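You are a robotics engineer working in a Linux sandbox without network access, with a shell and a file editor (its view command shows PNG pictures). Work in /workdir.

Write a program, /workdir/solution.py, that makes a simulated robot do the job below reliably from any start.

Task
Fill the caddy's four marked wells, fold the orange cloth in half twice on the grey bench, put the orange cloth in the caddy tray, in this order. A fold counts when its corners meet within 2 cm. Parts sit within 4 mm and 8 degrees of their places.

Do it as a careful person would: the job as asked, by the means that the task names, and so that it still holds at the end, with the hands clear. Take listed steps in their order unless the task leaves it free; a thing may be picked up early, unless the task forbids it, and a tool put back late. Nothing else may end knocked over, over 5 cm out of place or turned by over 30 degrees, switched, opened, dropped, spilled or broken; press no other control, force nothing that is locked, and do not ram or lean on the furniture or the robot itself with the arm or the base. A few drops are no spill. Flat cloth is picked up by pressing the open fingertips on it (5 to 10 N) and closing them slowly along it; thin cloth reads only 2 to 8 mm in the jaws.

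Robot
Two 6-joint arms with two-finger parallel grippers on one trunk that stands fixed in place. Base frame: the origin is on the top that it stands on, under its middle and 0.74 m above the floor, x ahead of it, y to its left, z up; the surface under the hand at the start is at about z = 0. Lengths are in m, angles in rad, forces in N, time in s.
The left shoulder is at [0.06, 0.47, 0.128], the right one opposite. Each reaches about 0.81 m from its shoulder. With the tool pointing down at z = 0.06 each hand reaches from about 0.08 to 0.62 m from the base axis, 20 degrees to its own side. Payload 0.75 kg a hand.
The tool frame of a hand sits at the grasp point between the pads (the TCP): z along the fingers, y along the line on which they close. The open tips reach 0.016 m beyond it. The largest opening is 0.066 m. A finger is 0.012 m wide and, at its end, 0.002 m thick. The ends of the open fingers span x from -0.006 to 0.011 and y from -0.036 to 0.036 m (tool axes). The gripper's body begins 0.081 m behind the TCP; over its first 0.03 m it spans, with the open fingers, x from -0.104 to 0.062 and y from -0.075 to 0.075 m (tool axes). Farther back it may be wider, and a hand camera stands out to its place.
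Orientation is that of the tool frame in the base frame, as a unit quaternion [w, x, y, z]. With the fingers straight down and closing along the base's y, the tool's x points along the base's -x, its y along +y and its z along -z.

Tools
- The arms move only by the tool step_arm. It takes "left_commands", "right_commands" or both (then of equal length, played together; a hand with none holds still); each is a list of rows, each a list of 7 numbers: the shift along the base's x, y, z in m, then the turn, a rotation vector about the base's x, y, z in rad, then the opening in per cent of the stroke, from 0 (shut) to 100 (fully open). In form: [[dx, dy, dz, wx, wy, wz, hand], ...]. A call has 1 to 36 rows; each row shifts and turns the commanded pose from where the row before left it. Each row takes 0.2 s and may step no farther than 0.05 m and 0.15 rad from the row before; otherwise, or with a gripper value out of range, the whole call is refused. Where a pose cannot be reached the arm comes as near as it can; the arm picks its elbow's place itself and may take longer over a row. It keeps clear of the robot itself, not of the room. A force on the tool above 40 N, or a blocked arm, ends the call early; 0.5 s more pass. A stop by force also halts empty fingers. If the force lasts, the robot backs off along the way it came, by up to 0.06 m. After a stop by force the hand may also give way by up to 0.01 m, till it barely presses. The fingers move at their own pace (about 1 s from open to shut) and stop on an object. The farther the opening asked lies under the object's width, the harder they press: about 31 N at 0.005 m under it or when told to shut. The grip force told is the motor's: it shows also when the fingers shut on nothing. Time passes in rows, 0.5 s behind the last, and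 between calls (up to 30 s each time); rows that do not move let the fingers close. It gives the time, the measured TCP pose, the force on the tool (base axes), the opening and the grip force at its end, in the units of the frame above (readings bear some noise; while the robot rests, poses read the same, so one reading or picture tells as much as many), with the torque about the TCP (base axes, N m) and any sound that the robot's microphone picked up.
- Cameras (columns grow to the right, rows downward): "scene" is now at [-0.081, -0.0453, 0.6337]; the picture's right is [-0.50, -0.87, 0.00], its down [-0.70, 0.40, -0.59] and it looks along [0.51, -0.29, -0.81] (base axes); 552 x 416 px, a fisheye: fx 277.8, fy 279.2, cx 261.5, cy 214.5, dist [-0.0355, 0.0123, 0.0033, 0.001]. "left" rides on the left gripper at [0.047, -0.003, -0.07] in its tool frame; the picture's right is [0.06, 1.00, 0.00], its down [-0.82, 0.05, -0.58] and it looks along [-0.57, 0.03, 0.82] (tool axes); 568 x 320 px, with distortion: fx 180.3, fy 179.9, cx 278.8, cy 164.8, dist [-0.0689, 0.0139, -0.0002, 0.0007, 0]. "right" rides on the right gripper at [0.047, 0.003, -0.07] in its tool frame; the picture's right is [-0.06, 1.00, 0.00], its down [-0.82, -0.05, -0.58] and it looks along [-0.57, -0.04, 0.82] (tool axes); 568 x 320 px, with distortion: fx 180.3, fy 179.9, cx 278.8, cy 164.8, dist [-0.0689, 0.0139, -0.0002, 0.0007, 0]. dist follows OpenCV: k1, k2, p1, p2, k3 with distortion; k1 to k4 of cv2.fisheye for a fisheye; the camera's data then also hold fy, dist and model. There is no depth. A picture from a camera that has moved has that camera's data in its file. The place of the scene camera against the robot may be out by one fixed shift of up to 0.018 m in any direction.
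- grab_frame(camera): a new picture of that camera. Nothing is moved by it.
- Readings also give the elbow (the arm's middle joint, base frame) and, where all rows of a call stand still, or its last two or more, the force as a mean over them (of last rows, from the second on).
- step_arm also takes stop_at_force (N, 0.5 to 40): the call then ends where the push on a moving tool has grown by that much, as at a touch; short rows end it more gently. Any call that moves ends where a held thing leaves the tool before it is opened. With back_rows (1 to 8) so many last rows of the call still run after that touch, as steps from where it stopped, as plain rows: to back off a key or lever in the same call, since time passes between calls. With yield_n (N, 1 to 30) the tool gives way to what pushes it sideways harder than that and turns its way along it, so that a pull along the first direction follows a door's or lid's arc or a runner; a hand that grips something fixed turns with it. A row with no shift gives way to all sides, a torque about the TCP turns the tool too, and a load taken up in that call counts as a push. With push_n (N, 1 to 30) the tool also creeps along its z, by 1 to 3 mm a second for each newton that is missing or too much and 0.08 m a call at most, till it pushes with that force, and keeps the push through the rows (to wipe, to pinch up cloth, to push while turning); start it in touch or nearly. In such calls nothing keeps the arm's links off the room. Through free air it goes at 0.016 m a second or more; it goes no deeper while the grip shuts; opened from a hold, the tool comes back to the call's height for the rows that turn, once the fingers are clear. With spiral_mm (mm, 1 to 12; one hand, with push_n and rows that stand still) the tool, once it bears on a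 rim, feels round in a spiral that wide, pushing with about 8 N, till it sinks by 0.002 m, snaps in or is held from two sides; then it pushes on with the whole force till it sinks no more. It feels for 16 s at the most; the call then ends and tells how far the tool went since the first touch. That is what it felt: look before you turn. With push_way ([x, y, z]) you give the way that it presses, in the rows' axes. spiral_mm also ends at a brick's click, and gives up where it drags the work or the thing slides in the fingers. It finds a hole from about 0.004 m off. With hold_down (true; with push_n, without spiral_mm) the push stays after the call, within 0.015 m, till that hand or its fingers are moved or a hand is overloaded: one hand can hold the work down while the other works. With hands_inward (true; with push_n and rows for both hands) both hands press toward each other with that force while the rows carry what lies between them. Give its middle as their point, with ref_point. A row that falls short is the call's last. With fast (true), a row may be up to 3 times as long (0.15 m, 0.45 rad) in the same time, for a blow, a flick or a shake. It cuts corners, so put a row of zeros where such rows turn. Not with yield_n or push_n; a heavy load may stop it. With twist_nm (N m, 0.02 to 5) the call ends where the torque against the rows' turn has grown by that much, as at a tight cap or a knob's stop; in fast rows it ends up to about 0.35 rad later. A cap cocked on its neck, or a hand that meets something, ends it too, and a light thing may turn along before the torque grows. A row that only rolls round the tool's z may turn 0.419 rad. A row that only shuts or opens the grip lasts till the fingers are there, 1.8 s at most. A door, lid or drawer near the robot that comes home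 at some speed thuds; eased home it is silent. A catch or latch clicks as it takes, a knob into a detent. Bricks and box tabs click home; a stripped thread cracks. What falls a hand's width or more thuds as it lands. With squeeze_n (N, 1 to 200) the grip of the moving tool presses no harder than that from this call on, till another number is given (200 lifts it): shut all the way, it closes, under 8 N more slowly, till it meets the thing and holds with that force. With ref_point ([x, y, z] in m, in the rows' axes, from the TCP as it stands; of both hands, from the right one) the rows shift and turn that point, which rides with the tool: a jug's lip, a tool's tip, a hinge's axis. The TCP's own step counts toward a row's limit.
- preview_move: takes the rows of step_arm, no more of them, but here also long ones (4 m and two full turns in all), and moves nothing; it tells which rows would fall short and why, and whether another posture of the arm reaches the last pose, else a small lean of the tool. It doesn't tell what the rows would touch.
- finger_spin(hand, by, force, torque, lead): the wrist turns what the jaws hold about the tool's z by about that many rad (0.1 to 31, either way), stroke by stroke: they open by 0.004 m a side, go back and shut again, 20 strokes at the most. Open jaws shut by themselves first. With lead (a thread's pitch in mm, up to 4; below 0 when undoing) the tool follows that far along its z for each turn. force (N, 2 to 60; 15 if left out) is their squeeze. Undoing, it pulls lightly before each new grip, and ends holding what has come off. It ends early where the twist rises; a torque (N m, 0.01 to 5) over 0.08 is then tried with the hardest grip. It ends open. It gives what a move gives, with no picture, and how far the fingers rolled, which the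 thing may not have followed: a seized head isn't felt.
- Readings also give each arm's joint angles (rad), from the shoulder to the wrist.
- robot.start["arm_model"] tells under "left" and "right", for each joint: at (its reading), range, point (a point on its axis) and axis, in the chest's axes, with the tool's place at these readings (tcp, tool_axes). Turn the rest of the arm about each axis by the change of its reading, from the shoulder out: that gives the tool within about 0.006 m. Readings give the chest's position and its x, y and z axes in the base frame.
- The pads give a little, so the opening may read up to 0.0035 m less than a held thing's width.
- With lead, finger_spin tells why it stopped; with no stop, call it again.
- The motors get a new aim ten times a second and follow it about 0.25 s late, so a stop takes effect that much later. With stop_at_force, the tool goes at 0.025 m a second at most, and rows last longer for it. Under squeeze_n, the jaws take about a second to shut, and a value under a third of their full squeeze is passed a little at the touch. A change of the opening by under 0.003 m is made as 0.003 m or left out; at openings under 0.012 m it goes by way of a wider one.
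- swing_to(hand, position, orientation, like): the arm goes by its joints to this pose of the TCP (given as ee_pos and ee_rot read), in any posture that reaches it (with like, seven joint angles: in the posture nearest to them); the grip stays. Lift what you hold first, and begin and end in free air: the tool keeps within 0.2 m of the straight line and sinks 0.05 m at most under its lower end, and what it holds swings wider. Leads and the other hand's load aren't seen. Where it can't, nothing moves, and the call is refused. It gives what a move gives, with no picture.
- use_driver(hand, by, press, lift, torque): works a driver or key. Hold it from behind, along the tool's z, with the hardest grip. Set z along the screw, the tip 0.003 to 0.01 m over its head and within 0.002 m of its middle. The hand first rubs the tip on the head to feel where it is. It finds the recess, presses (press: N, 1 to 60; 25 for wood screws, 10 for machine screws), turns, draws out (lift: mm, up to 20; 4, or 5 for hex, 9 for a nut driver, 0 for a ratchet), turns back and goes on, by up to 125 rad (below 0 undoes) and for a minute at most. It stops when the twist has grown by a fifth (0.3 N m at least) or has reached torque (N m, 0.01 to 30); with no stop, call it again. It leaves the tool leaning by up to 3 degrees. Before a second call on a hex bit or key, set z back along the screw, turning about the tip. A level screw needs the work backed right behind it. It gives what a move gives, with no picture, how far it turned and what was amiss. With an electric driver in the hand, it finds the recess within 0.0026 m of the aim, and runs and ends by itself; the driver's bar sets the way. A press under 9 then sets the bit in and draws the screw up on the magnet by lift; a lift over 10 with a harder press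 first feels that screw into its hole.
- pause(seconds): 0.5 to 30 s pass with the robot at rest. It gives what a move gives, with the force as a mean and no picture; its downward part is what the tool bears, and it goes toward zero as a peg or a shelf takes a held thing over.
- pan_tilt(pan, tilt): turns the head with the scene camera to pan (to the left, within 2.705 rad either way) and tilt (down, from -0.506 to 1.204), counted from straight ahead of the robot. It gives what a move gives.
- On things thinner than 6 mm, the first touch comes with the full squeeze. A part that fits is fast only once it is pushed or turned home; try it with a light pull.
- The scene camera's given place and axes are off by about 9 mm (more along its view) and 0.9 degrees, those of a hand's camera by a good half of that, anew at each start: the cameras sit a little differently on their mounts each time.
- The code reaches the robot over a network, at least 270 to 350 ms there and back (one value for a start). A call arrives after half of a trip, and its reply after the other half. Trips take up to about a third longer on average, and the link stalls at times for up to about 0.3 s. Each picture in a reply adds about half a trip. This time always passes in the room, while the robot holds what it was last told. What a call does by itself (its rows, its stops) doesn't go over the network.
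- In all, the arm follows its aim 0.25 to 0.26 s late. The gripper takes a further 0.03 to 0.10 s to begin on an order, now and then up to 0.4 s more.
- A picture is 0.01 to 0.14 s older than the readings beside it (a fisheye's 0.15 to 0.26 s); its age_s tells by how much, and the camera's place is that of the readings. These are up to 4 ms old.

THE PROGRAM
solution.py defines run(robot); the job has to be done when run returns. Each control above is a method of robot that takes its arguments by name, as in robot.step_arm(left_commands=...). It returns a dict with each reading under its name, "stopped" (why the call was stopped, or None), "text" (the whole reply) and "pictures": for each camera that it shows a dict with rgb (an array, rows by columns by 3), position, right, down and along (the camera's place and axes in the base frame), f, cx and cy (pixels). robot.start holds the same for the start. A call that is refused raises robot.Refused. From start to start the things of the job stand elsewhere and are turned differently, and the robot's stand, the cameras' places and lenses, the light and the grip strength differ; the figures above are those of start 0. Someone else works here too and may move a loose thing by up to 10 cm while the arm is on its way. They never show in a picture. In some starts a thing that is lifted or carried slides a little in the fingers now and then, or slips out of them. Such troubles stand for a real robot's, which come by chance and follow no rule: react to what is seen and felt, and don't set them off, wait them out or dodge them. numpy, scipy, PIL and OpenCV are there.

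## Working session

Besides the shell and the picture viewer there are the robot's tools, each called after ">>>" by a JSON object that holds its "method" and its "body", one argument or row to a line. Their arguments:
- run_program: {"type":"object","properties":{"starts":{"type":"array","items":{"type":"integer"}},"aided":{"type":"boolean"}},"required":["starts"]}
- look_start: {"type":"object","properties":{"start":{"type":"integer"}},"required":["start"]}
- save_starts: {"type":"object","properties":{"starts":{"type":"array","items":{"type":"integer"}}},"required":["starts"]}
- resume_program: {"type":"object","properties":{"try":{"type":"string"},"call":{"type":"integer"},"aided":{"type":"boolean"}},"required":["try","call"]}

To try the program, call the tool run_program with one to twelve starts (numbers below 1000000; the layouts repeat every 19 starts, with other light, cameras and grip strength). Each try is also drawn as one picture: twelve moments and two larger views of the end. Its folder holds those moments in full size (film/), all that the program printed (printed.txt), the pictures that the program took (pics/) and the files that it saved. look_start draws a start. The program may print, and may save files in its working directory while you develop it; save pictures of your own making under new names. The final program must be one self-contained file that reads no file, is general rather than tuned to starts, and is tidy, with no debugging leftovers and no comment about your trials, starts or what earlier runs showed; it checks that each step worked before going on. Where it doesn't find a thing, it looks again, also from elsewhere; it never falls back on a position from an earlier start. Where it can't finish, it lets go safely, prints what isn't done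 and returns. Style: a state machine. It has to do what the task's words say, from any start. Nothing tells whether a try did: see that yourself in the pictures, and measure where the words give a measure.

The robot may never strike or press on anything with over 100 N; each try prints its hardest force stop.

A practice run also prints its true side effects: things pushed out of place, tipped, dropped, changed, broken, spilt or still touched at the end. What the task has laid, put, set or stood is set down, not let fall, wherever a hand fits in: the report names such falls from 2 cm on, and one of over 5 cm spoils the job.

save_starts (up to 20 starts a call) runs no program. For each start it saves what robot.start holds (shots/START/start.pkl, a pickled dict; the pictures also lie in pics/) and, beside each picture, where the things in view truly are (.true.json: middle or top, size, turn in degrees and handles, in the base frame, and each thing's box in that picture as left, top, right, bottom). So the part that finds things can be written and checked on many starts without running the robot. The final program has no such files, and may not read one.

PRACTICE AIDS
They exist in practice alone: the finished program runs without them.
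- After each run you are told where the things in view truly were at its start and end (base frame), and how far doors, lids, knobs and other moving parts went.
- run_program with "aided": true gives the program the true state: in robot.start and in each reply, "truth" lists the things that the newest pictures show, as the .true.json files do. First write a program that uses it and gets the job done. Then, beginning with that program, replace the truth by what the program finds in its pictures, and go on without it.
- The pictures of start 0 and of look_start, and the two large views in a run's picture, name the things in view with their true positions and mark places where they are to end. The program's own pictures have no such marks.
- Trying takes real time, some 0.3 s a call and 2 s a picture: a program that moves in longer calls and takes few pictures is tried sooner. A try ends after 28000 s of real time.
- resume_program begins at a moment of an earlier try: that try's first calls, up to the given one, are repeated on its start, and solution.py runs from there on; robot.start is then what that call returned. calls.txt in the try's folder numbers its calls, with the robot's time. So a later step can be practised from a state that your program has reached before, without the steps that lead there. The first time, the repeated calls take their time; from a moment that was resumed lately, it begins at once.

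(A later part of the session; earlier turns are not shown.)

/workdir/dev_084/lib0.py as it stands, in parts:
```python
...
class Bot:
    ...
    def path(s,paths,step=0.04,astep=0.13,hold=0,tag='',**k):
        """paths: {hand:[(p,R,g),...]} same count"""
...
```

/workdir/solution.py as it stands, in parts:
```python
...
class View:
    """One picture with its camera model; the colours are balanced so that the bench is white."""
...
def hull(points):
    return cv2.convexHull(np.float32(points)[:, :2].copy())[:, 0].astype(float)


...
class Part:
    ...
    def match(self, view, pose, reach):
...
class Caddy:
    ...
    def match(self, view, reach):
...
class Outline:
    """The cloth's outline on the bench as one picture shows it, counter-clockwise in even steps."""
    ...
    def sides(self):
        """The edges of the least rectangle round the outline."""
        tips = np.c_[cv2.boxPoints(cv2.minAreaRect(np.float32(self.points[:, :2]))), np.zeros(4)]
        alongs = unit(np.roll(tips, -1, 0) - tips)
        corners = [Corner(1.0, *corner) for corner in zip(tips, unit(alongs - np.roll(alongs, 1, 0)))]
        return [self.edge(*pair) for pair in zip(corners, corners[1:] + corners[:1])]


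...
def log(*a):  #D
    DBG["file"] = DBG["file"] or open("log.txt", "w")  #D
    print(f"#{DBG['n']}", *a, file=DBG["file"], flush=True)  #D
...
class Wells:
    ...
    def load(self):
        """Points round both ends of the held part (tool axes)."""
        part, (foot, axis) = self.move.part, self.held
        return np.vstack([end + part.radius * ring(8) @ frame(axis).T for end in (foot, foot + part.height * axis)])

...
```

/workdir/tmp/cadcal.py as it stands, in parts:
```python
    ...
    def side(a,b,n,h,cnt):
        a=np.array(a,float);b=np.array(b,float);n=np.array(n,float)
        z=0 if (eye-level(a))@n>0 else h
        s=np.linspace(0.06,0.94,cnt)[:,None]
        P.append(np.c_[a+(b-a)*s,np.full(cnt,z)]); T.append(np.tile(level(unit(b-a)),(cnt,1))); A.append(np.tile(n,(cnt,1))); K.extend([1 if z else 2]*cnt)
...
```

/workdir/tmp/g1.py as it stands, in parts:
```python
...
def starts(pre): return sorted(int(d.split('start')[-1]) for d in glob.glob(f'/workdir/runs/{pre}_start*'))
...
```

```bash
cd /workdir/tmp; cat g14.py; python g14.py 083 | cut -c1-250;  python g14.py 084 | cut -c1-250
```

```text
import sys,re,numpy as np
from g1 import starts,f
from g7 import rows
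pre=sys.argv[1]
for s in sys.argv[2:] or starts(pre):
    L=rows(pre,s); I=[i for i,x in enumerate(L) if x['tag']=='FOLD2']
    for i in I:
        j=max(k for k in range(i) if L[k]['tag']=='hang'); c=L[j]['c']; o=np.argsort(-c[:,2]); b,a=o[:2],o[2:]
        k=max(k for k in range(i) if L[k]['tag']=='before'); c=L[k]['c']; a0,a1=sorted(a,key=lambda n:c[n,0]); b0,b1=sorted(b,key=lambda n:c[n,0])
        print('--',s)
        for x in L[k:i+1]:
            if x['c'] is not None and x['tag'] in('down','parted','free','pressed','opened','tamped','levelled','crimped','ironed'):
                c=x['c']; t=x.get('tips'); o=c[a1]*[1,1,0]
                print('  %3d %-7s'%(x['n'],x['tag']),'a0',f(c[a0]-o),'b0',f(c[b0]-o),'b1',f(c[b1]-o),'a1',f(c[a1]-o),('tip '+f(t[0]-o)) if t is not None else '')
-- 0
  256 down    a0 (-30  -8  17) b0 (-25 -18  21) b1 ( -7   1   4) a1 (  0   0   4) tip (-27 -22  15)
  257 parted  a0 (-27  -7  22) b0 (-23 -16  23) b1 ( -6   3   3) a1 (  0   0   3) 
  258 free    a0 (-22  -4  19) b0 ( -2 -10  24) b1 ( -6   3   2) a1 (  0   0   2) 
  263 pressed a0 (-21  -3  21) b0 ( -1  -9  24) b1 ( -7   3   3) a1 (  0   0   3) tip (-52 -12   5)
  264 opened  a0 ( -2   2   8) b0 (  2  -5  21) b1 ( -7   3   2) a1 (  0   0   1) tip (-33  -8   7)
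  265 tamped  a0 ( -1   3   2) b0 (  9   3  12) b1 ( -7   3   1) a1 (  0   0   1) tip (-32  -7   4)
  269 levelled a0 ( -2   5   1) b0 ( 12   3  10) b1 ( -7   3   1) a1 (  0   0   1) tip (-32  -5   4)
  270 crimped a0 ( -8   5   1) b0 (  6   4  13) b1 ( -7   2   1) a1 (  0   0   1) tip (-33  -4   4)
  272 ironed  a0 ( -6   6  15) b0 (  7  -3  19) b1 ( -6   3   2) a1 (  0   0   2) 
-- 1
  291 down    a0 (-35  11  24) b0 (-28   7  33) b1 ( -6   2  18) a1 (  0   0   5) tip (-35 -15  15)
  292 parted  a0 (-27  10  29) b0 (-16   5  28) b1 ( -6   4  14) a1 (  0   0   3) 
  293 free    a0 (-19   8  28) b0 ( -9   5  22) b1 ( -6   3  12) a1 (  0   0   1) 
  297 pressed a0 (-26   9  24) b0 ( -8   4  20) b1 ( -5   3  10) a1 (  0   0   1) tip (-60  -1   2)
  298 opened  a0 ( -6   7   2) b0 (  1   3   5) b1 ( -4   1   3) a1 (  0   0   1) tip (-40   0   2)
  299 tamped  a0 ( -6   8   0) b0 (  1   4   3) b1 ( -3   1   1) a1 (  0   0   1) tip (-39   1   1)
  303 levelled a0 ( -7  10   0) b0 (  0   4   4) b1 ( -3   2   1) a1 (  0   0   1) tip (-40   3   1)
  304 crimped a0 (-11  10   0) b0 (  0   6   5) b1 ( -4   1   1) a1 (  0   0   1) tip (-34   3   0)
  306 ironed  a0 ( -9  12   9) b0 ( -2   5  14) b1 ( -4   3   8) a1 (  0   0   1) 
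-- 2
  326 down    a0 (-32  -4  23) b0 (-18  17  29) b1 (  2  -3   3) a1 (  0   0   3) tip (-39 -10  14)
  327 parted  a0 (-34  -5  24) b0 ( -7   6  29) b1 (  3  -3   3) a1 (  0   0   3) 
  328 free    a0 (-28  -6  23) b0 (  0   8  13) b1 (  2  -2   4) a1 (  0   0   3) 
  332 pressed a0 (-27  -5  24) b0 (  1   9  11) b1 (  2  -2   4) a1 (  0   0   3) tip (-62   4   0)
  333 opened  a0 (-25  -3  23) b0 (  3   7   6) b1 (  2  -2   3) a1 (  0   0   2) tip (-42   2   2)
  334 tamped  a0 (-24  -2  22) b0 (  4   5   1) b1 (  3  -3   2) a1 (  0   0   1) tip (-41   3  -1)
  338 levelled a0 (-24  -1  22) b0 (  4   7   1) b1 (  3  -3   2) a1 (  0   0   1) tip (-41   6  -2)
  339 crimped a0 (-26  -2  28) b0 ( -9  14   1) b1 (  2  -3   2) a1 (  0   0   1) tip (-43   8  -2)
  341 ironed  a0 (-30  -1  26) b0 ( -3  12   4) b1 (  3  -3   3) a1 (  0   0   2) 
-- 4
  260 down    a0 (-27  -6  14) b0 (-18  -8  22) b1 (  1 -22   3) a1 (  0   0   8) tip (-19 -28  15)
  261 parted  a0 (-18 -11  28) b0 (-11 -11  27) b1 (  1 -23   1) a1 (  0   0   3) 
  262 free    a0 ( -6  -9  28) b0 (  4  -8  20) b1 (  1 -23   3) a1 (  0   0   8) 
  266 pressed a0 ( -5  -3  21) b0 (  4  -8  20) b1 (  2 -23   3) a1 (  0   0   6) tip (-44 -14   5)
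  267 opened  a0 (  2  -5   3) b0 (  9  -8  17) b1 (  0 -24   2) a1 (  0   0   2) tip (-25 -11   6)
  268 tamped  a0 (  1  -4   1) b0 ( 14  -7  11) b1 (  0 -23   2) a1 (  0   0   0) tip (-25 -11   5)
  272 levelled a0 (  2  -5   1) b0 ( 12 -10  15) b1 ( -1 -25   2) a1 (  0   0   0) tip (-24 -11   5)
  273 crimped a0 (  1  -5   1) b0 ( 15  -9  14) b1 (  3 -25   2) a1 (  0   0   0) tip (-18 -11   5)
  275 ironed  a0 (  0  -1   9) b0 ( 10  -8  17) b1 (  1 -23   2) a1 (  0   0   3) 
-- 5
  367 down    a0 (-46  -2  24) b0 (-41  -6  29) b1 (-18  17   1) a1 (  0   0   1) tip (-53 -20  15)
  368 parted  a0 (-45  -7  45) b0 (-16 -14  29) b1 (-21  13   8) a1 (  0   0   1) 
  369 free    a0 (-28  -8  29) b0 ( -9 -10  15) b1 (-15  14   3) a1 (  0   0   1) 
  374 pressed a0 (-28  -7  27) b0 ( -9 -11  12) b1 (-16  15   3) a1 (  0   0   1) tip (-83  -7   3)
  375 opened  a0 (-28  -5  26) b0 (-10 -10   6) b1 (-16  16   3) a1 (  0   0   1) tip (-63  -5   5)
  376 tamped  a0 (-29  -6  28) b0 ( -9 -14   5) b1 (-15  16   3) a1 (  0   0   1) tip (-63  -1   2)
  380 levelled a0 (-29  -6  26) b0 ( -9 -14   5) b1 (-16  15   3) a1 (  0   0   1) tip (-61   3   1)
  381 crimped a0 (-29  -6  26) b0 ( -9 -14   5) b1 (-16  15   3) a1 (  0   0   1) tip (-62   2   1)
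  383 ironed  a0 (-29  -6  26) b0 ( -9 -14   5) b1 (-16  15   3) a1 (  0   0   1) 
-- 6
  283 down    a0 (-19 -11  22) b0 (-17 -13  23) b1 ( -1   0  12) a1 (  0   0   2) tip (-17 -29  16)
  284 parted  a0 (-12  -7  29) b0 ( -6  -8  30) b1 (  0   1   9) a1 (  0   0   1) 
  285 free    a0 (  0  -5  24) b0 (  4  -1  19) b1 ( -1   2   6) a1 (  0   0   1) 
  290 pressed a0 (  2  -2  23) b0 (  6   0  18) b1 ( -1   3   4) a1 (  0   0   1) tip (-43 -20   7)
  291 opened  a0 ( 10   3  10) b0 ( 14   3  13) b1 ( -1   3   3) a1 (  0   0   1) tip (-23 -13   8)
  292 tamped  a0 ( 10   2   1) b0 ( 18   1   1) b1 ( -2   3   0) a1 (  0   0   0) tip (-25 -12   5)
  296 levelled a0 (  9   2   1) b0 ( 18   0   2) b1 ( -2   3   1) a1 (  0   0   0) tip (-25 -10   5)
  297 crimped a0 ( -4   1   1) b0 (  7   4   8) b1 (-17  -1   1) a1 (  0   0   1) tip (-28 -10   5)
  299 ironed  a0 (  2   5   7) b0 ( 13   2   9) b1 ( -6   2   4) a1 (  0   0   1) 
-- 8
  344 down    a0 (-20  -4  21) b0 ( -4 -11  36) b1 (  1 -14   2) a1 (  0   0   2) tip (-20 -23  15)
  345 parted  a0 (-18  -2  23) b0 (  4  -5  25) b1 (  2 -11   2) a1 (  0   0   1) 
  346 free    a0 (-19  -1  23) b0 (  4  -5   8) b1 (  3 -10   5) a1 (  0   0   4) 
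  351 pressed a0 (-15   0   7) b0 (  7  -7   5) b1 (  4 -11   5) a1 (  0   0   4) tip (-47  -8   3)
  352 opened  a0 (-14  -1   5) b0 (  6  -8   5) b1 (  3 -11   5) a1 (  0   0   4) tip (-28  -4   4)
  353 tamped  a0 (-14   0   4) b0 (  6  -8   4) b1 (  3 -11   4) a1 (  0   0   2) tip (-28  -2   2)
  357 levelled a0 (-14   1   5) b0 (  5  -7   5) b1 (  2 -10   5) a1 (  0   0   3) tip (-30   1   2)
  358 crimped a0 (-13  -2   4) b0 (  5  -7   5) b1 (  2 -11   5) a1 (  0   0   4) tip (-29   1   2)
  360 ironed  a0 (-16   3  10) b0 (  4  -7   5) b1 (  2 -11   6) a1 (  0   0   5) 
-- 11
  295 down    a0 (-30 -23  10) b0 (-22  -2  27) b1 (-21   4   1) a1 (  0   0   4) tip (-21 -31  16)
  296 parted  a0 (-34 -21  20) b0 (-22   1  37) b1 (-23   5   1) a1 (  0   0   4) 
  297 free    a0 (-30 -21  17) b0 ( -3   7  14) b1 (-22   4   1) a1 (  0   0   4) 
  301 pressed a0 (-31 -22  20) b0 ( -5   8  17) b1 (-24   5   1) a1 (  0   0   5) tip (-52 -13   8)
  302 opened  a0 ( -7 -21  16) b0 (  1   8  10) b1 (-25   4   1) a1 (  0   0   4) tip (-32 -14  11)
  303 tamped  a0 ( -6 -20  10) b0 (  0   9   5) b1 (-25   5   1) a1 (  0   0   1) tip (-32 -12   8)
  307 levelled a0 ( -8 -19  10) b0 (  0   9   5) b1 (-25   4   1) a1 (  0   0   1) tip (-32 -12   8)
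  308 crimped a0 ( -9 -21   5) b0 ( -5   8   3) b1 (-22  -2   1) a1 (  0   0   1) tip (-24 -15   9)
  310 ironed  a0 (-16 -20  27) b0 ( -5   9  10) b1 (-26   1   1) a1 (  0   0   5) 
-- 12
  343 down    a0 (-26  -9  26) b0 (-11   0  41) b1 (  5  -9   1) a1 (  0   0   1) tip (-37 -19  16)
  344 parted  a0 (-34   2  18) b0 ( -7   3  35) b1 (  6  -8   1) a1 (  0   0   1) 
  345 free    a0 (-26   2  21) b0 (  8   5   7) b1 (  7  -8   1) a1 (  0   0   1) 
  350 pressed a0 (-54  -3  11) b0 (-52   8  12) b1 (  5  -9   1) a1 (  0   0   1) tip (-71   4  -1)
  351 opened  a0 (-52  -4  11) b0 ( -4  -1  26) b1 (  6  -9   1) a1 (  0   0   1) tip (-51   9  -1)
  352 tamped  a0 (-52  -4  11) b0 ( -9   0  30) b1 (  6  -9   1) a1 (  0   0   1) tip (-51   6  -2)
  356 levelled a0 (-27 -10  20) b0 (  5  -2  11) b1 (  7  -8   1) a1 (  0   0   1) tip (-47  10  -3)
  357 crimped a0 (-27 -10  20) b0 (  5  -2  11) b1 (  7  -8   1) a1 (  0   0   1) tip (-44  10  -3)
  359 ironed  a0 (-27 -10  20) b0 (  5  -2  11) b1 (  7  -8   1) a1 (  0   0   1) 
-- 15
  266 down    a0 (-27 -13  22) b0 (-11 -27  35) b1 (  3 -15   7) a1 (  0   0   1) tip (-30 -28  16)
  267 parted  a0 (-15 -12  26) b0 (  8 -24  30) b1 (  3 -15   7) a1 (  0   0   1) 
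  268 free    a0 ( -5  -7   5) b0 ( 23 -14   1) b1 (  3 -15   4) a1 (  0   0   1) 
  273 pressed a0 ( -6  -7   5) b0 ( 22 -13   1) b1 (  3 -14   4) a1 (  0   0   1) tip (-57 -20   2)
  274 opened  a0 ( -4  -7   3) b0 ( 24 -14   1) b1 (  3 -14   2) a1 (  0   0   1) tip (-39 -14   4)
  275 tamped  a0 ( -7 -11   2) b0 ( 25 -14   1) b1 (  3 -15   2) a1 (  0   0   1) tip (-38 -11   0)
  279 levelled a0 ( -5  -5   5) b0 ( 22 -14   1) b1 (  2 -14   3) a1 (  0   0   1) tip (-38  -8   0)
  280 crimped a0 ( -7  -5   5) b0 ( 21 -16   1) b1 (  2 -15   3) a1 (  0   0   1) tip (-49  -9   0)
  282 ironed  a0 ( -6  -5   4) b0 ( 22 -15   1) b1 (  2 -15   3) a1 (  0   0   1) 
-- 16
  363 down    a0 (-46 -95  19) b0 (-19  -8  26) b1 (  7   2   5) a1 (  0   0   4) tip (-10 -36  16)
  364 parted  a0 (-57 -97  20) b0 (-16  -6  25) b1 (  7   3   4) a1 (  0   0   2) 
  365 free    a0 (-51 -101  19) b0 (  9  -6  20) b1 (  8   3   5) a1 (  0   0   3) 
  369 pressed a0 (-64 -101  21) b0 (-60 -31   3) b1 (  8   3   5) a1 (  0   0   3) tip (-45 -29   9)
  370 opened  a0 (-59 -104  17) b0 (-58 -33   3) b1 (  8   4   4) a1 (  0   0   3) tip (-23 -24  10)
  371 tamped  a0 (-60 -106  17) b0 (-59 -33   4) b1 (  7   3   4) a1 (  0   0   1) tip (-24 -25   9)
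  375 levelled a0 (-62 -104  17) b0 (-61 -31   3) b1 (  8   3   3) a1 (  0   0   1) tip (-24 -23   8)
  376 crimped a0 (-49 -98  16) b0 (-38 -25   3) b1 (  4   4   4) a1 (  0   0   1) tip (-13 -22   8)
  378 ironed  a0 (-57 -105  17) b0 (-60 -29   8) b1 (  8   5   3) a1 (  0   0   2) 
-- 18
  459 down    a0 (-26   7  21) b0 (-16   1  30) b1 ( 10 -14  10) a1 (  0   0   1) tip (-31 -18  16)
  460 parted  a0 (-31  14  31) b0 ( -8   8  24) b1 ( 10 -13   7) a1 (  0   0   1) 
  461 free    a0 (-21  16  29) b0 ( -2  17   1) b1 ( 10 -12   3) a1 (  0   0   1) 
  465 pressed a0 (-25  18  25) b0 ( -3  22   1) b1 ( 10 -12   3) a1 (  0   0   1) tip (-56   2   4)
  466 opened  a0 ( -3  19  13) b0 ( -2  29   1) b1 ( 10 -13   1) a1 (  0   0   1) tip (-34  -2   7)
  467 tamped  a0 ( -2  21   5) b0 ( -4  33   1) b1 ( 10 -13   3) a1 (  0   0   0) tip (-34  -2   4)
  471 levelled a0 ( -2  23   6) b0 ( -3  34   1) b1 (  9 -14   3) a1 (  0   0   0) tip (-34   0   4)
  472 crimped a0 (  1  21   7) b0 ( -6  33   1) b1 ( 12 -11   2) a1 (  0   0   0) tip (-26  -2   4)
  474 ironed  a0 ( -1  26   9) b0 ( -2  35   1) b1 ( 12 -11   1) a1 (  0   0   1) 
-- 40
  281 down    a0 (-35   0  25) b0 (-19   3  39) b1 ( -2 -24   3) a1 (  0   0   3) tip (-36 -20  16)
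  282 parted  a0 (-37   5  24) b0 (-17   6  26) b1 ( -1 -25   3) a1 (  0   0   4) 
  283 free    a0 (-40   4  23) b0 ( -5   4   3) b1 ( -1 -25   4) a1 (  0   0   3) 
  287 pressed a0 (-41   4  17) b0 ( -5   3   3) b1 ( -1 -23   5) a1 (  0   0   3) tip (-61 -23   4)
  288 opened  a0 (-18   6  14) b0 ( -5   3   3) b1 (  1 -23   5) a1 (  0   0   2) tip (-39 -24   6)
  289 tamped  a0 (-20   5  16) b0 ( -5   2   2) b1 (  1 -25   3) a1 (  0   0   1) tip (-38 -23   2)
  293 levelled a0 (-19   7  17) b0 ( -5   3   2) b1 (  0 -24   3) a1 (  0   0   0) tip (-38 -20   2)
  294 crimped a0 ( -7   3  35) b0 (  0   6   3) b1 ( 11 -18   2) a1 (  0   0   0) tip (-22 -17   1)
  296 ironed  a0 (-15   8  28) b0 ( -4   7   2) b1 (  5 -19   5) a1 (  0   0   2) 
-- 41
  280 down    a0 (-104 -32  28) b0 (-33 -14  23) b1 (-13 -14   3) a1 (  0   0   1) tip (-30 -32  16)
  281 parted  a0 (-107 -34  22) b0 (-21 -10  26) b1 (-12 -15   2) a1 (  0   0   1) 
  282 free    a0 (-106 -45  23) b0 (-21 -17  29) b1 ( -9 -14   3) a1 (  0   0   1) 
  286 pressed a0 (-108 -43  20) b0 (-24 -22  25) b1 ( -7 -10   4) a1 (  0   0   1) tip (-67 -40   8)
  287 opened  a0 (-107 -45  20) b0 (-14 -19  12) b1 ( -6  -9   4) a1 (  0   0   1) tip (-47 -36  10)
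  288 tamped  a0 (-108 -46  20) b0 (-14 -17   5) b1 ( -9   3   3) a1 (  0   0   1) tip (-47 -36   8)
  292 levelled a0 (-109 -43  20) b0 (-15 -16   4) b1 ( -9   3   3) a1 (  0   0   1) tip (-48 -33   8)
  293 crimped a0 (-89 -40  18) b0 (-13 -17   4) b1 (-10   3   3) a1 (  0   0   1) tip (-35 -33   8)
  295 ironed  a0 (-107 -44  19) b0 (-18 -15   7) b1 (-13   4   2) a1 (  0   0   1) 
-- 45
  317 down    a0 (-22  -5  25) b0 (-12 -15  33) b1 (-26 -34   2) a1 (  0   0   6) tip (-22 -21  16)
  318 parted  a0 (-18  -7  26) b0 (  1  -4  38) b1 (-26 -35   2) a1 (  0   0   6) 
  319 free    a0 (-14  -5  24) b0 ( 16   5  11) b1 (-26 -35   2) a1 (  0   0   4) 
  324 pressed a0 (-17  -2  18) b0 ( 17   7   8) b1 (-26 -35   2) a1 (  0   0   1) tip (-47 -23   7)
  325 opened  a0 (  5  -7   9) b0 ( 17   6   1) b1 (-25 -36   2) a1 (  0   0   1) tip (-26 -20   9)
  326 tamped  a0 (  6  -7   2) b0 ( 24   2   1) b1 (-24 -36   2) a1 (  0   0   0) tip (-24 -20   6)
  330 levelled a0 (  6  -6   2) b0 ( 24   2   1) b1 (-26 -35   2) a1 (  0   0   0) tip (-25 -18   6)
  331 crimped a0 (  6  -6   2) b0 ( 23   8   1) b1 ( -9 -35   2) a1 (  0   0   0) tip (-13 -16   6)
  333 ironed  a0 ( -7   6   6) b0 ( 17   9   1) b1 (-20 -34   2) a1 (  0   0   2) 
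-- 47
  403 down    a0 (-23   7  17) b0 (-11  -1  22) b1 (  1  20  12) a1 (  0   0   1) tip (-16  -8  15)
  404 parted  a0 (-17  14  27) b0 ( -6   2  29) b1 (  2  20  10) a1 (  0   0   1) 
  405 free    a0 (-15  19  21) b0 (  6  14  20) b1 (  1  22   5) a1 (  0   0   1) 
  410 pressed a0 (-16  18  21) b0 (  4  14  21) b1 (  0  22   5) a1 (  0   0   1) tip (-40 -13   6)
  411 opened  a0 (  1  26   5) b0 ( 10  19  16) b1 (  0  22   2) a1 (  0   0   1) tip (-20  -6   8)
  412 tamped  a0 (  1  26   2) b0 ( 18  20   7) b1 (  0  22   1) a1 (  0   0   0) tip (-19  -6   5)
  416 levelled a0 (  3  27   2) b0 ( 19  20   6) b1 (  1  22   1) a1 (  0   0   0) tip (-18  -6   5)
  417 crimped a0 (  1  24   4) b0 ( 14  18   6) b1 ( -4  16   1) a1 (  0   0   0) tip (-10  -5   5)
  419 ironed  a0 ( -4  30   9) b0 ( 11  22  11) b1 ( -6  20   2) a1 (  0   0   1) 
-- 48
  385 down    a0 (-42   9   7) b0 (-51 -34  13) b1 ( -4  -6   4) a1 (  0   0   2) tip (-37  -4  15)
  386 parted  a0 (-67  15  22) b0 (-59 -25  25) b1 ( -3  -6   7) a1 (  0   0   5) 
  387 free    a0 (-50  18  21) b0 (-55 -32  18) b1 ( -5  -7   3) a1 (  0   0   1) 
  391 pressed a0 (-42  17  18) b0 (-55 -33  17) b1 ( -4  -6   3) a1 (  0   0   1) tip (-71   3   9)
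  392 opened  a0 (-30  11   7) b0 (-52 -34  17) b1 ( -4  -7   3) a1 (  0   0   1) tip (-50   2  12)
  393 tamped  a0 (-30  10   3) b0 (-51 -34  21) b1 ( -4  -6   7) a1 (  0   0   3) tip (-50   3   9)
  397 levelled a0 (-31  14   4) b0 (-53 -31  20) b1 ( -5  -6   5) a1 (  0   0   2) tip (-49   5   9)
  398 crimped a0 (-47  13   3) b0 (-54 -32  25) b1 ( -8   2   3) a1 (  0   0   2) tip (-54   5   9)
  400 ironed  a0 (-38  16   4) b0 (-53 -31  22) b1 ( -7  -2   4) a1 (  0   0   3) 
-- 49
  451 down    a0 (-35  -6  11) b0 (-29   4  28) b1 (-17 -19   2) a1 (  0   0   6) tip (-20 -30  18)
  452 parted  a0 (-44  -8  24) b0 (-35   4  24) b1 (-18 -20   1) a1 (  0   0   1) 
  453 free    a0 (-37  -9  30) b0 ( -5   9  24) b1 (-17 -20   2) a1 (  0   0   4) 
  458 pressed a0 (-38 -10  29) b0 ( -4   7  24) b1 (-16 -21   2) a1 (  0   0   4) tip (-52 -37   8)
  459 opened  a0 (-12  -4  25) b0 (  6  10  18) b1 (-16 -21   2) a1 (  0   0   2) tip (-31 -34  11)
  460 tamped  a0 (-12  -2  19) b0 (  8  11  15) b1 (-16 -20   1) a1 (  0   0   1) tip (-31 -32   9)
  464 levelled a0 (-12  -1  18) b0 (  8  11  15) b1 (-18 -21   1) a1 (  0   0   1) tip (-32 -31   9)
  465 crimped a0 (-19  -2  17) b0 ( -2  10  18) b1 (-18 -19   1) a1 (  0   0   1) tip (-32 -31   9)
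  467 ironed  a0 (-18   0  25) b0 (  1  12  14) b1 (-18 -21   3) a1 (  0   0   2) 
-- 51
  329 down    a0 (-25 -16  17) b0 (-16 -10  24) b1 (  1   1  13) a1 (  0   0   5) tip (-10 -35  14)
  330 parted  a0 (-14  -9  27) b0 ( -8  -9  31) b1 (  2   1  12) a1 (  0   0   5) 
  331 free    a0 (  2  -7  19) b0 (  8  -7  22) b1 (  1   3   8) a1 (  0   0   4) 
  335 pressed a0 ( -1  -7  20) b0 (  7  -7  22) b1 (  0   3   8) a1 (  0   0   4) tip (-37 -46   7)
  336 opened  a0 ( 10  -3  12) b0 ( 18  -3  11) b1 (  1   3   8) a1 (  0   0   3) tip (-16 -41   8)
  337 tamped  a0 ( 11  -2  11) b0 ( 20  -3   7) b1 (  1   3   6) a1 (  0   0   2) tip (-16 -40   8)
  341 levelled a0 ( 10  -2  11) b0 ( 19  -4   7) b1 (  1   3   6) a1 (  0   0   2) tip (-17 -41   7)
  342 crimped a0 (  0  -3  12) b0 ( 13  -5  14) b1 (  0   4   6) a1 (  0   0   2) tip (-17 -40   7)
  344 ironed  a0 (  4  -3  16) b0 ( 14  -4  17) b1 (  2   2   9) a1 (  0   0   3) 
-- 52
  320 down    a0 (-32 -12  16) b0 (-13 -20  30) b1 (  4 -28   3) a1 (  0   0   6) tip (-19 -36  15)
  321 parted  a0 (-38  -7  17) b0 (-12  -9  25) b1 (  7 -30   2) a1 (  0   0   9) 
  322 free    a0 (-24 -11  19) b0 (  0 -11   4) b1 (  8 -29   2) a1 (  0   0   6) 
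  326 pressed a0 (-40 -18  21) b0 (-32 -20  32) b1 (  7 -30   2) a1 (  0   0   6) tip (-50 -35  10)
  327 opened  a0 (  1 -19  14) b0 ( -1 -13   8) b1 (  7 -29   2) a1 (  0   0   6) tip (-29 -29  12)
  328 tamped  a0 (  2 -21   3) b0 (  0 -13   2) b1 (  7 -29   2) a1 (  0   0   1) tip (-29 -30  10)
  332 levelled a0 (  3 -20   3) b0 (  0 -14   2) b1 (  7 -30   2) a1 (  0   0   2) tip (-28 -30  10)
  333 crimped a0 (  0 -18   4) b0 ( -2 -14   3) b1 ( 11 -26   2) a1 (  0   0   5) tip (-20 -28  10)
  335 ironed  a0 ( -2 -16  12) b0 ( -3 -11   4) b1 ( 11 -28   2) a1 (  0   0   5) 
-- 54
  378 down    a0 (-18 -26  14) b0 ( -5 -10  38) b1 (  0 -40  21) a1 (  0   0   1) tip (-10 -35  16)
  379 parted  a0 (-29 -22  19) b0 (  6  -7  31) b1 (  6 -37  12) a1 (  0   0   1) 
  380 free    a0 (-15 -32  24) b0 ( 15  -1  18) b1 ( 11 -37   8) a1 (  0   0   1) 
  384 pressed a0 (-15 -33  24) b0 ( 14  -2  19) b1 ( 12 -37   8) a1 (  0   0   1) tip (-35 -42  11)
  385 opened  a0 (  6 -21   8) b0 ( 13   3   9) b1 ( 12 -35   4) a1 (  0   0   1) tip (-15 -37  12)
  386 tamped  a0 (  6 -19   4) b0 ( 11   5   4) b1 ( 11 -34   2) a1 (  0   0   1) tip (-14 -36  11)
  390 levelled a0 (  7 -20   4) b0 ( 12   5   4) b1 ( 12 -34   2) a1 (  0   0   1) tip (-13 -36  11)
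  391 crimped a0 (  1 -21   4) b0 (  9   5   7) b1 (  9 -34   3) a1 (  0   0   1) tip (-11 -35  11)
  393 ironed  a0 (  1 -18  11) b0 (  9   7   6) b1 ( 13 -32   8) a1 (  0   0   1) 
-- 55
  307 down    a0 (-21 -25  13) b0 (-13   1  25) b1 ( -5   0   9) a1 (  0   0   2) tip (-16 -29  17)
  308 parted  a0 (-22 -19  23) b0 ( -9   2  25) b1 ( -4   0   7) a1 (  0   0   2) 
  309 free    a0 (-12 -14  15) b0 (  3   4   6) b1 ( -3   0   3) a1 (  0   0   1) 
  315 pressed a0 (-11 -14  16) b0 (  3   4   6) b1 ( -3   1   3) a1 (  0   0   1) tip (-50 -21  11)
  316 opened  a0 ( -4 -11  17) b0 (  3   4   6) b1 ( -3   1   2) a1 (  0   0   1) tip (-29 -21  14)
  317 tamped  a0 ( -3  -7  13) b0 (  2   4   3) b1 ( -4   1   2) a1 (  0   0   1) tip (-29 -21  12)
  321 levelled a0 ( -4  -6  12) b0 (  3   4   4) b1 ( -3   1   2) a1 (  0   0   1) tip (-31 -17  12)
  322 crimped a0 (-18  -7  12) b0 ( -5   4   8) b1 ( -3   0   4) a1 (  0   0   2) tip (-33 -20  12)
  324 ironed  a0 (-20  -5  18) b0 ( -1   5   7) b1 ( -3   0   3) a1 (  0   0   1) 
-- 56
  447 down    a0 (-21  -8  35) b0 (-30  -8  24) b1 ( -9 -26   3) a1 (  0   0   1) tip (-36 -17  16)
  448 parted  a0 (-16   3  13) b0 (-26  -1  20) b1 ( -9 -25   3) a1 (  0   0   1) 
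  449 free    a0 (-15   4   6) b0 ( -8  -2  19) b1 ( -9 -25   3) a1 (  0   0   1) 
  453 pressed a0 (-15   6  12) b0 ( -9  -1  20) b1 (-10 -25   3) a1 (  0   0   1) tip (-62  -9   6)
  454 opened  a0 (-12   9   1) b0 ( -5  -2  18) b1 ( -8 -25   3) a1 (  0   0   1) tip (-40 -11   8)
  455 tamped  a0 (-13  11   3) b0 (  2  -2  13) b1 ( -9 -25   2) a1 (  0   0   0) tip (-40 -10   4)
  459 levelled a0 (-13  13   5) b0 (  1  -2  14) b1 (-10 -25   2) a1 (  0   0   0) tip (-40  -7   4)
  460 crimped a0 ( -9  11   4) b0 (  2  -1  14) b1 ( -4 -25   2) a1 (  0   0   0) tip (-26 -10   4)
  462 ironed  a0 (-10  13   1) b0 (  0  -1  17) b1 ( -4 -25   3) a1 (  0   0   1) 
```

```bash
cd /workdir/tmp; sed -n 60,150p ../dev/p1_base.py; cat ../runs/084_start49/pics/333_scene.json; grep -n "def overview" -A16 ../dev/p8_job.py
```

```text
    toward = yaw if toward is None else toward
    return turn(lean * way(toward - np.pi / 2)) @ turn(yaw * UP) @ np.diag([-1.0, 1.0, -1.0])


def lean_of(axes):
    return np.arccos(min(-axes[2, 2], 1.0))


def other_hand(hand):
    return HANDS[1 - HANDS.index(hand)]


def outward(hand, point):
    return bearing(point - SHOULDER[hand])


def reachable(hand, point, axes, span=0.585):
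    """Whether the arm holds this pose elbow-up, clear of its joint limits and of a straight wrist."""
    wrist = point - WRIST_TO_TCP * axes[:, 2] - SHOULDER[hand]
    reach = np.linalg.norm(wrist)
    past_pole = np.clip(-SHOULDER[hand][:2] @ wrist[:2] / (wrist[:2] @ wrist[:2]), 0, 1) * wrist + SHOULDER[hand]
    if not 0.17 < reach < span or np.linalg.norm(past_pole[:2]) < 0.11:
        return False
    slope = np.arctan2(np.hypot(wrist[0], wrist[1]), wrist[2])
    fore = slope + np.arccos((FOREARM ** 2 + reach ** 2 - UPPER_ARM ** 2) / (2 * FOREARM * reach))
    m = (turn(bearing(wrist) * UP) @ turn([0, fore, 0])).T @ axes
    roll, pitch, spin = np.arctan2(m[1, 2], m[0, 2]), lean_of(-m), np.arctan2(m[2, 1], -m[2, 0])
    return abs(bearing(wrist)) < 2.2 and abs(roll) < 1.5 and 0.25 < pitch < 2.1 and abs(spin) < 2.85


def within_reach(hand, point, axes, span=0.592):
    """The pose, with the fingers leant outward as far as the arm needs to get to the point."""
    out = point - SHOULDER[hand]
    for _ in range(30):
        if np.linalg.norm(out - WRIST_TO_TCP * axes[:, 2]) > span:
            axes = turn(0.04 * np.cross(axes[:, 2], unit(out))) @ axes
    return point, axes


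# ---------------------------------------------------------------- pictures

# hue range in degrees, least saturation, range of brightness (the bench has 1)
COLOURS = {
    "teal": (178, 201, 0.25, 0.0, 1.2),
    "blue": (203, 222, 0.30, 0.3, 1.6),
    "green": (115, 155, 0.30, 0.25, 1.4),
    "red": (-10, 13, 0.35, 0.3, 1.5),
    "brown": (12, 40, 0.22, 0.15, 0.66),
    "orange": (16, 38, 0.30, 0.15, 2.0),
}


class View:
    """One picture with its camera model; the colours are balanced so that the bench is white."""

    def __init__(self, shot):
        self.origin = np.array(shot["position"], float)
        self.axes = np.array([shot["right"], shot["down"], shot["along"]], float)
        self.focal = np.array([shot["f"], shot["fy"]])
        self.centre = np.array([shot["cx"], shot["cy"]])
        self.dist = np.array(shot["dist"], float)
        self.fisheye = shot["model"] == "fisheye"
        rgb = np.asarray(shot["rgb"], np.float32)
        self.height, self.width = rgb.shape[:2]
        some = rgb[::3, ::3].reshape(-1, 3)
        top = some.max(1)
        grey = some[(top > 90) & (top < 250) & (some.min(1) > 0.68 * top)]
        self.rgb = rgb / (np.median(grey, 0) if len(grey) > 50 else np.float32(170))
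        self.hue, self.sat, self.val = cv2.split(
            cv2.cvtColor(cv2.GaussianBlur(self.rgb, (0, 0), 0.8), cv2.COLOR_RGB2HSV))
        self.free = np.ones((self.height, self.width), bool)        # pixels that nothing known covers

    def mask(self, colour, strict=1.0):
        if colour == "white":
            return (self.sat < 0.2) & (self.val > 0.55)
        if colour == "black":
            return (self.sat < 0.3) & (self.val < 0.5)
        low, high, sat, dark, bright = COLOURS[colour]
        tinted = ((self.hue - low) % 360 < high - low) & (self.sat > strict * sat)
        return tinted & (self.val > dark) & (self.val < bright)

    def project(self, points):
        local = (np.asarray(points) - self.origin) @ self.axes.T
        xy = local[..., :2] / np.maximum(local[..., 2:], 1e-3)
        r2 = (xy ** 2).sum(-1, keepdims=True)
        k = self.dist
        if self.fisheye:
            r = np.sqrt(r2) + 1e-9
            t = np.arctan(r)
            xy = xy * t * np.polyval([*k[::-1], 1.0], t * t) / r
        else:
{"position": [-0.0737, 0.0001, 0.6289], "right": [0.0013, -1.0, 0.0], "down": [-0.8415, -0.0011, -0.5402], "along": [0.5402, 0.0007, -0.8415], "f": 277.8, "cx": 261.5, "cy": 214.5, "fy": 279.2, "dist": [-0.0355, 0.0123, 0.0033, 0.001], "model": "fisheye", "age_s": 0.175}58:    def overview(self):
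59-        """Parks the hands and takes a scene picture, in which the caddy is found anew."""
60-        self.park()
61-        for pan in (0.0, -0.45, 0.45):
62-            self.arms.head(pan, 1.0)
63-            view = self.arms.look("scene")
64-            if self.seated:
65-                middle, yaws, spread = self.caddy.origin, self.caddy.yaw + np.arange(-0.6, 0.61, 0.15), 0.16
66-            else:
67-                middle, yaws, spread = np.array([0.38, -0.1, 0.0]), np.arange(0, 6.28, 0.17), 0.33
68-            score, caddy = Caddy.search(view, middle, yaws, spread, self.tries["tray"] > 0)
69-            log("overview caddy", score)  #D
70-            if score > 0.3:
71-                yaws = caddy.yaw + np.arange(-0.15, 0.16, 0.02)
72-                self.caddy_seen = Caddy.search(view, caddy.origin, yaws, 0.02, self.tries["tray"] > 0)[1]
73-                self.place_caddy(self.caddy_seen)
74-                return view
```

```bash
cd /workdir/tmp; cat > g28.py <<'E'
import sys,re,json,os,numpy as np
from PIL import Image
sys.path.insert(0,'/workdir')
import solution as S
from solution import *
from g1 import starts
n=np.linalg.norm
for pre in sys.argv[1:]:
  for s in starts(pre):
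    d=f'/workdir/runs/{pre}_start{s}'; L=open(d+'/log.txt').read().split('\n')
    for i,l in enumerate(L):
        m=re.match(r'#(\d+) AREA (\S+) 0 ',l)
        if not m or float(m[2])<0.7: continue
        f=f'{d}/pics/{int(m[1]):03d}_scene'
        if not os.path.exists(f+'.png'): continue
        shot=json.load(open(f+'.json')); shot['rgb']=np.array(Image.open(f+'.png').convert('RGB'))
        o=Outline(View(shot),np.array([0.36,0.12,0.]),0.36,0.002)
        c=np.array([[int(v) for v in g.split()] for g in re.findall(r'\[([-\d ]+)\]',L[i+1].split('meet')[0])],float)
        tips=np.array([o.points[(o.points@side.left.inward).argmin()] for side in o.sides()])*1000
        tips2=tips-tips.mean(0)+c.mean(0); k=[n(tips2-p,axis=1).argmin() for p in c]
        nxt=[x.split()[3] for x in L[i:i+12] if '== STATE' in x][1:2]
        print(pre,s,m[1],'area',m[2],'open',L[i+1].split()[3],'top',L[i+1].split()[4],'true 02 13: %3d %3d'%(n(c[0]-c[2]),n(c[1]-c[3])),'seen %3d %3d'%(n(tips[k[0]]-tips[k[2]]),n(tips[k[1]]-tips[k[3]])),'hull',round(o.area/cv2.contourArea(np.float32(hull(o.points))),2),nxt)
E
python g28.py 083 084
```

```text
083 2 212 area 1.08 open 0.99 top 0.015 true 02 13: 390 380 seen 276 279 hull 0.94 ['lift_cloth']
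084 40 200 area 0.98 open 0.98 top 0.01 true 02 13: 389 377 seen 311 303 hull 0.97 ['lift_cloth']
084 45 235 area 1.04 open 0.98 top 0.011 true 02 13: 388 375 seen 327 274 hull 0.95 ['lift_cloth']
084 49 333 area 1.03 open 0.99 top 0.016 true 02 13: 393 356 seen 394 371 hull 0.98 ['lift_cloth']
084 56 229 area 0.82 open 0.8 top 0.021 true 02 13: 330 218 seen 208 195 hull 0.98 ['lift_cloth']
084 56 251 area 0.86 open 0.83 top 0.021 true 02 13: 361 224 seen 277 169 hull 0.98 ['lift_cloth']
```

```bash
cd /workdir/tmp; ls ../runs/084_start49/pics | grep scene.png | tr '\n' ' '; grep AREA ../runs/084_start49/log.txt | cut -c1-20 | tr '\n' ' '; echo; ls ../runs/083_start2/pics | grep scene.png | tr '\n' ' '; grep AREA ../runs/083_start2/log.txt | cut -c1-20 | tr '\n' ' '
```

```text
000_scene.png 004_scene.png 054_scene.png 078_scene.png 121_scene.png 157_scene.png 203_scene.png 205_scene.png 220_scene.png 235_scene.png 270_scene.png 280_scene.png 285_scene.png 299_scene.png 333_scene.png 374_scene.png 415_scene.png 459_scene.png 468_scene.png 517_scene.png 526_scene.png 544_scene.png 566_scene.png #172 AREA 0.28 0 [(1 #186 AREA 0.46 0 [(3 #200 AREA 0.66 0 [(1 #233 AREA 1.02 0 [(1 #243 AREA 1.02 0 [(1 #248 AREA 1.02 0 [(1 #262 AREA 1.03 0 [(2 #294 AREA 1.02 0 [(1 #333 AREA 1.03 0 [(2 #372 AREA 0.99 0 [(5 #415 AREA 0.54 1 [(0 #424 AREA 0.52 1 [(0 #472 AREA 0.28 2 [(1 #481 AREA 0.28 2 [(1 #499 AREA 0.27 2 [(1 
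000_scene.png 004_scene.png 038_scene.png 076_scene.png 112_scene.png 153_scene.png 155_scene.png 171_scene.png 186_scene.png 200_scene.png 212_scene.png 247_scene.png 293_scene.png 302_scene.png 336_scene.png 387_scene.png 412_scene.png #128 AREA 0.32 0 [(2 #142 AREA 0.34 0 [(3 #156 AREA 0.52 0 [(1 #169 AREA 0.54 0 [(1 #180 AREA 0.77 0 [(1 #212 AREA 1.08 0 [(0 #255 AREA 0.57 1 [(1 #264 AREA 0.55 1 [(1 #297 AREA 0.55 1 [(0 #346 AREA 0.28 2 [(0 
```

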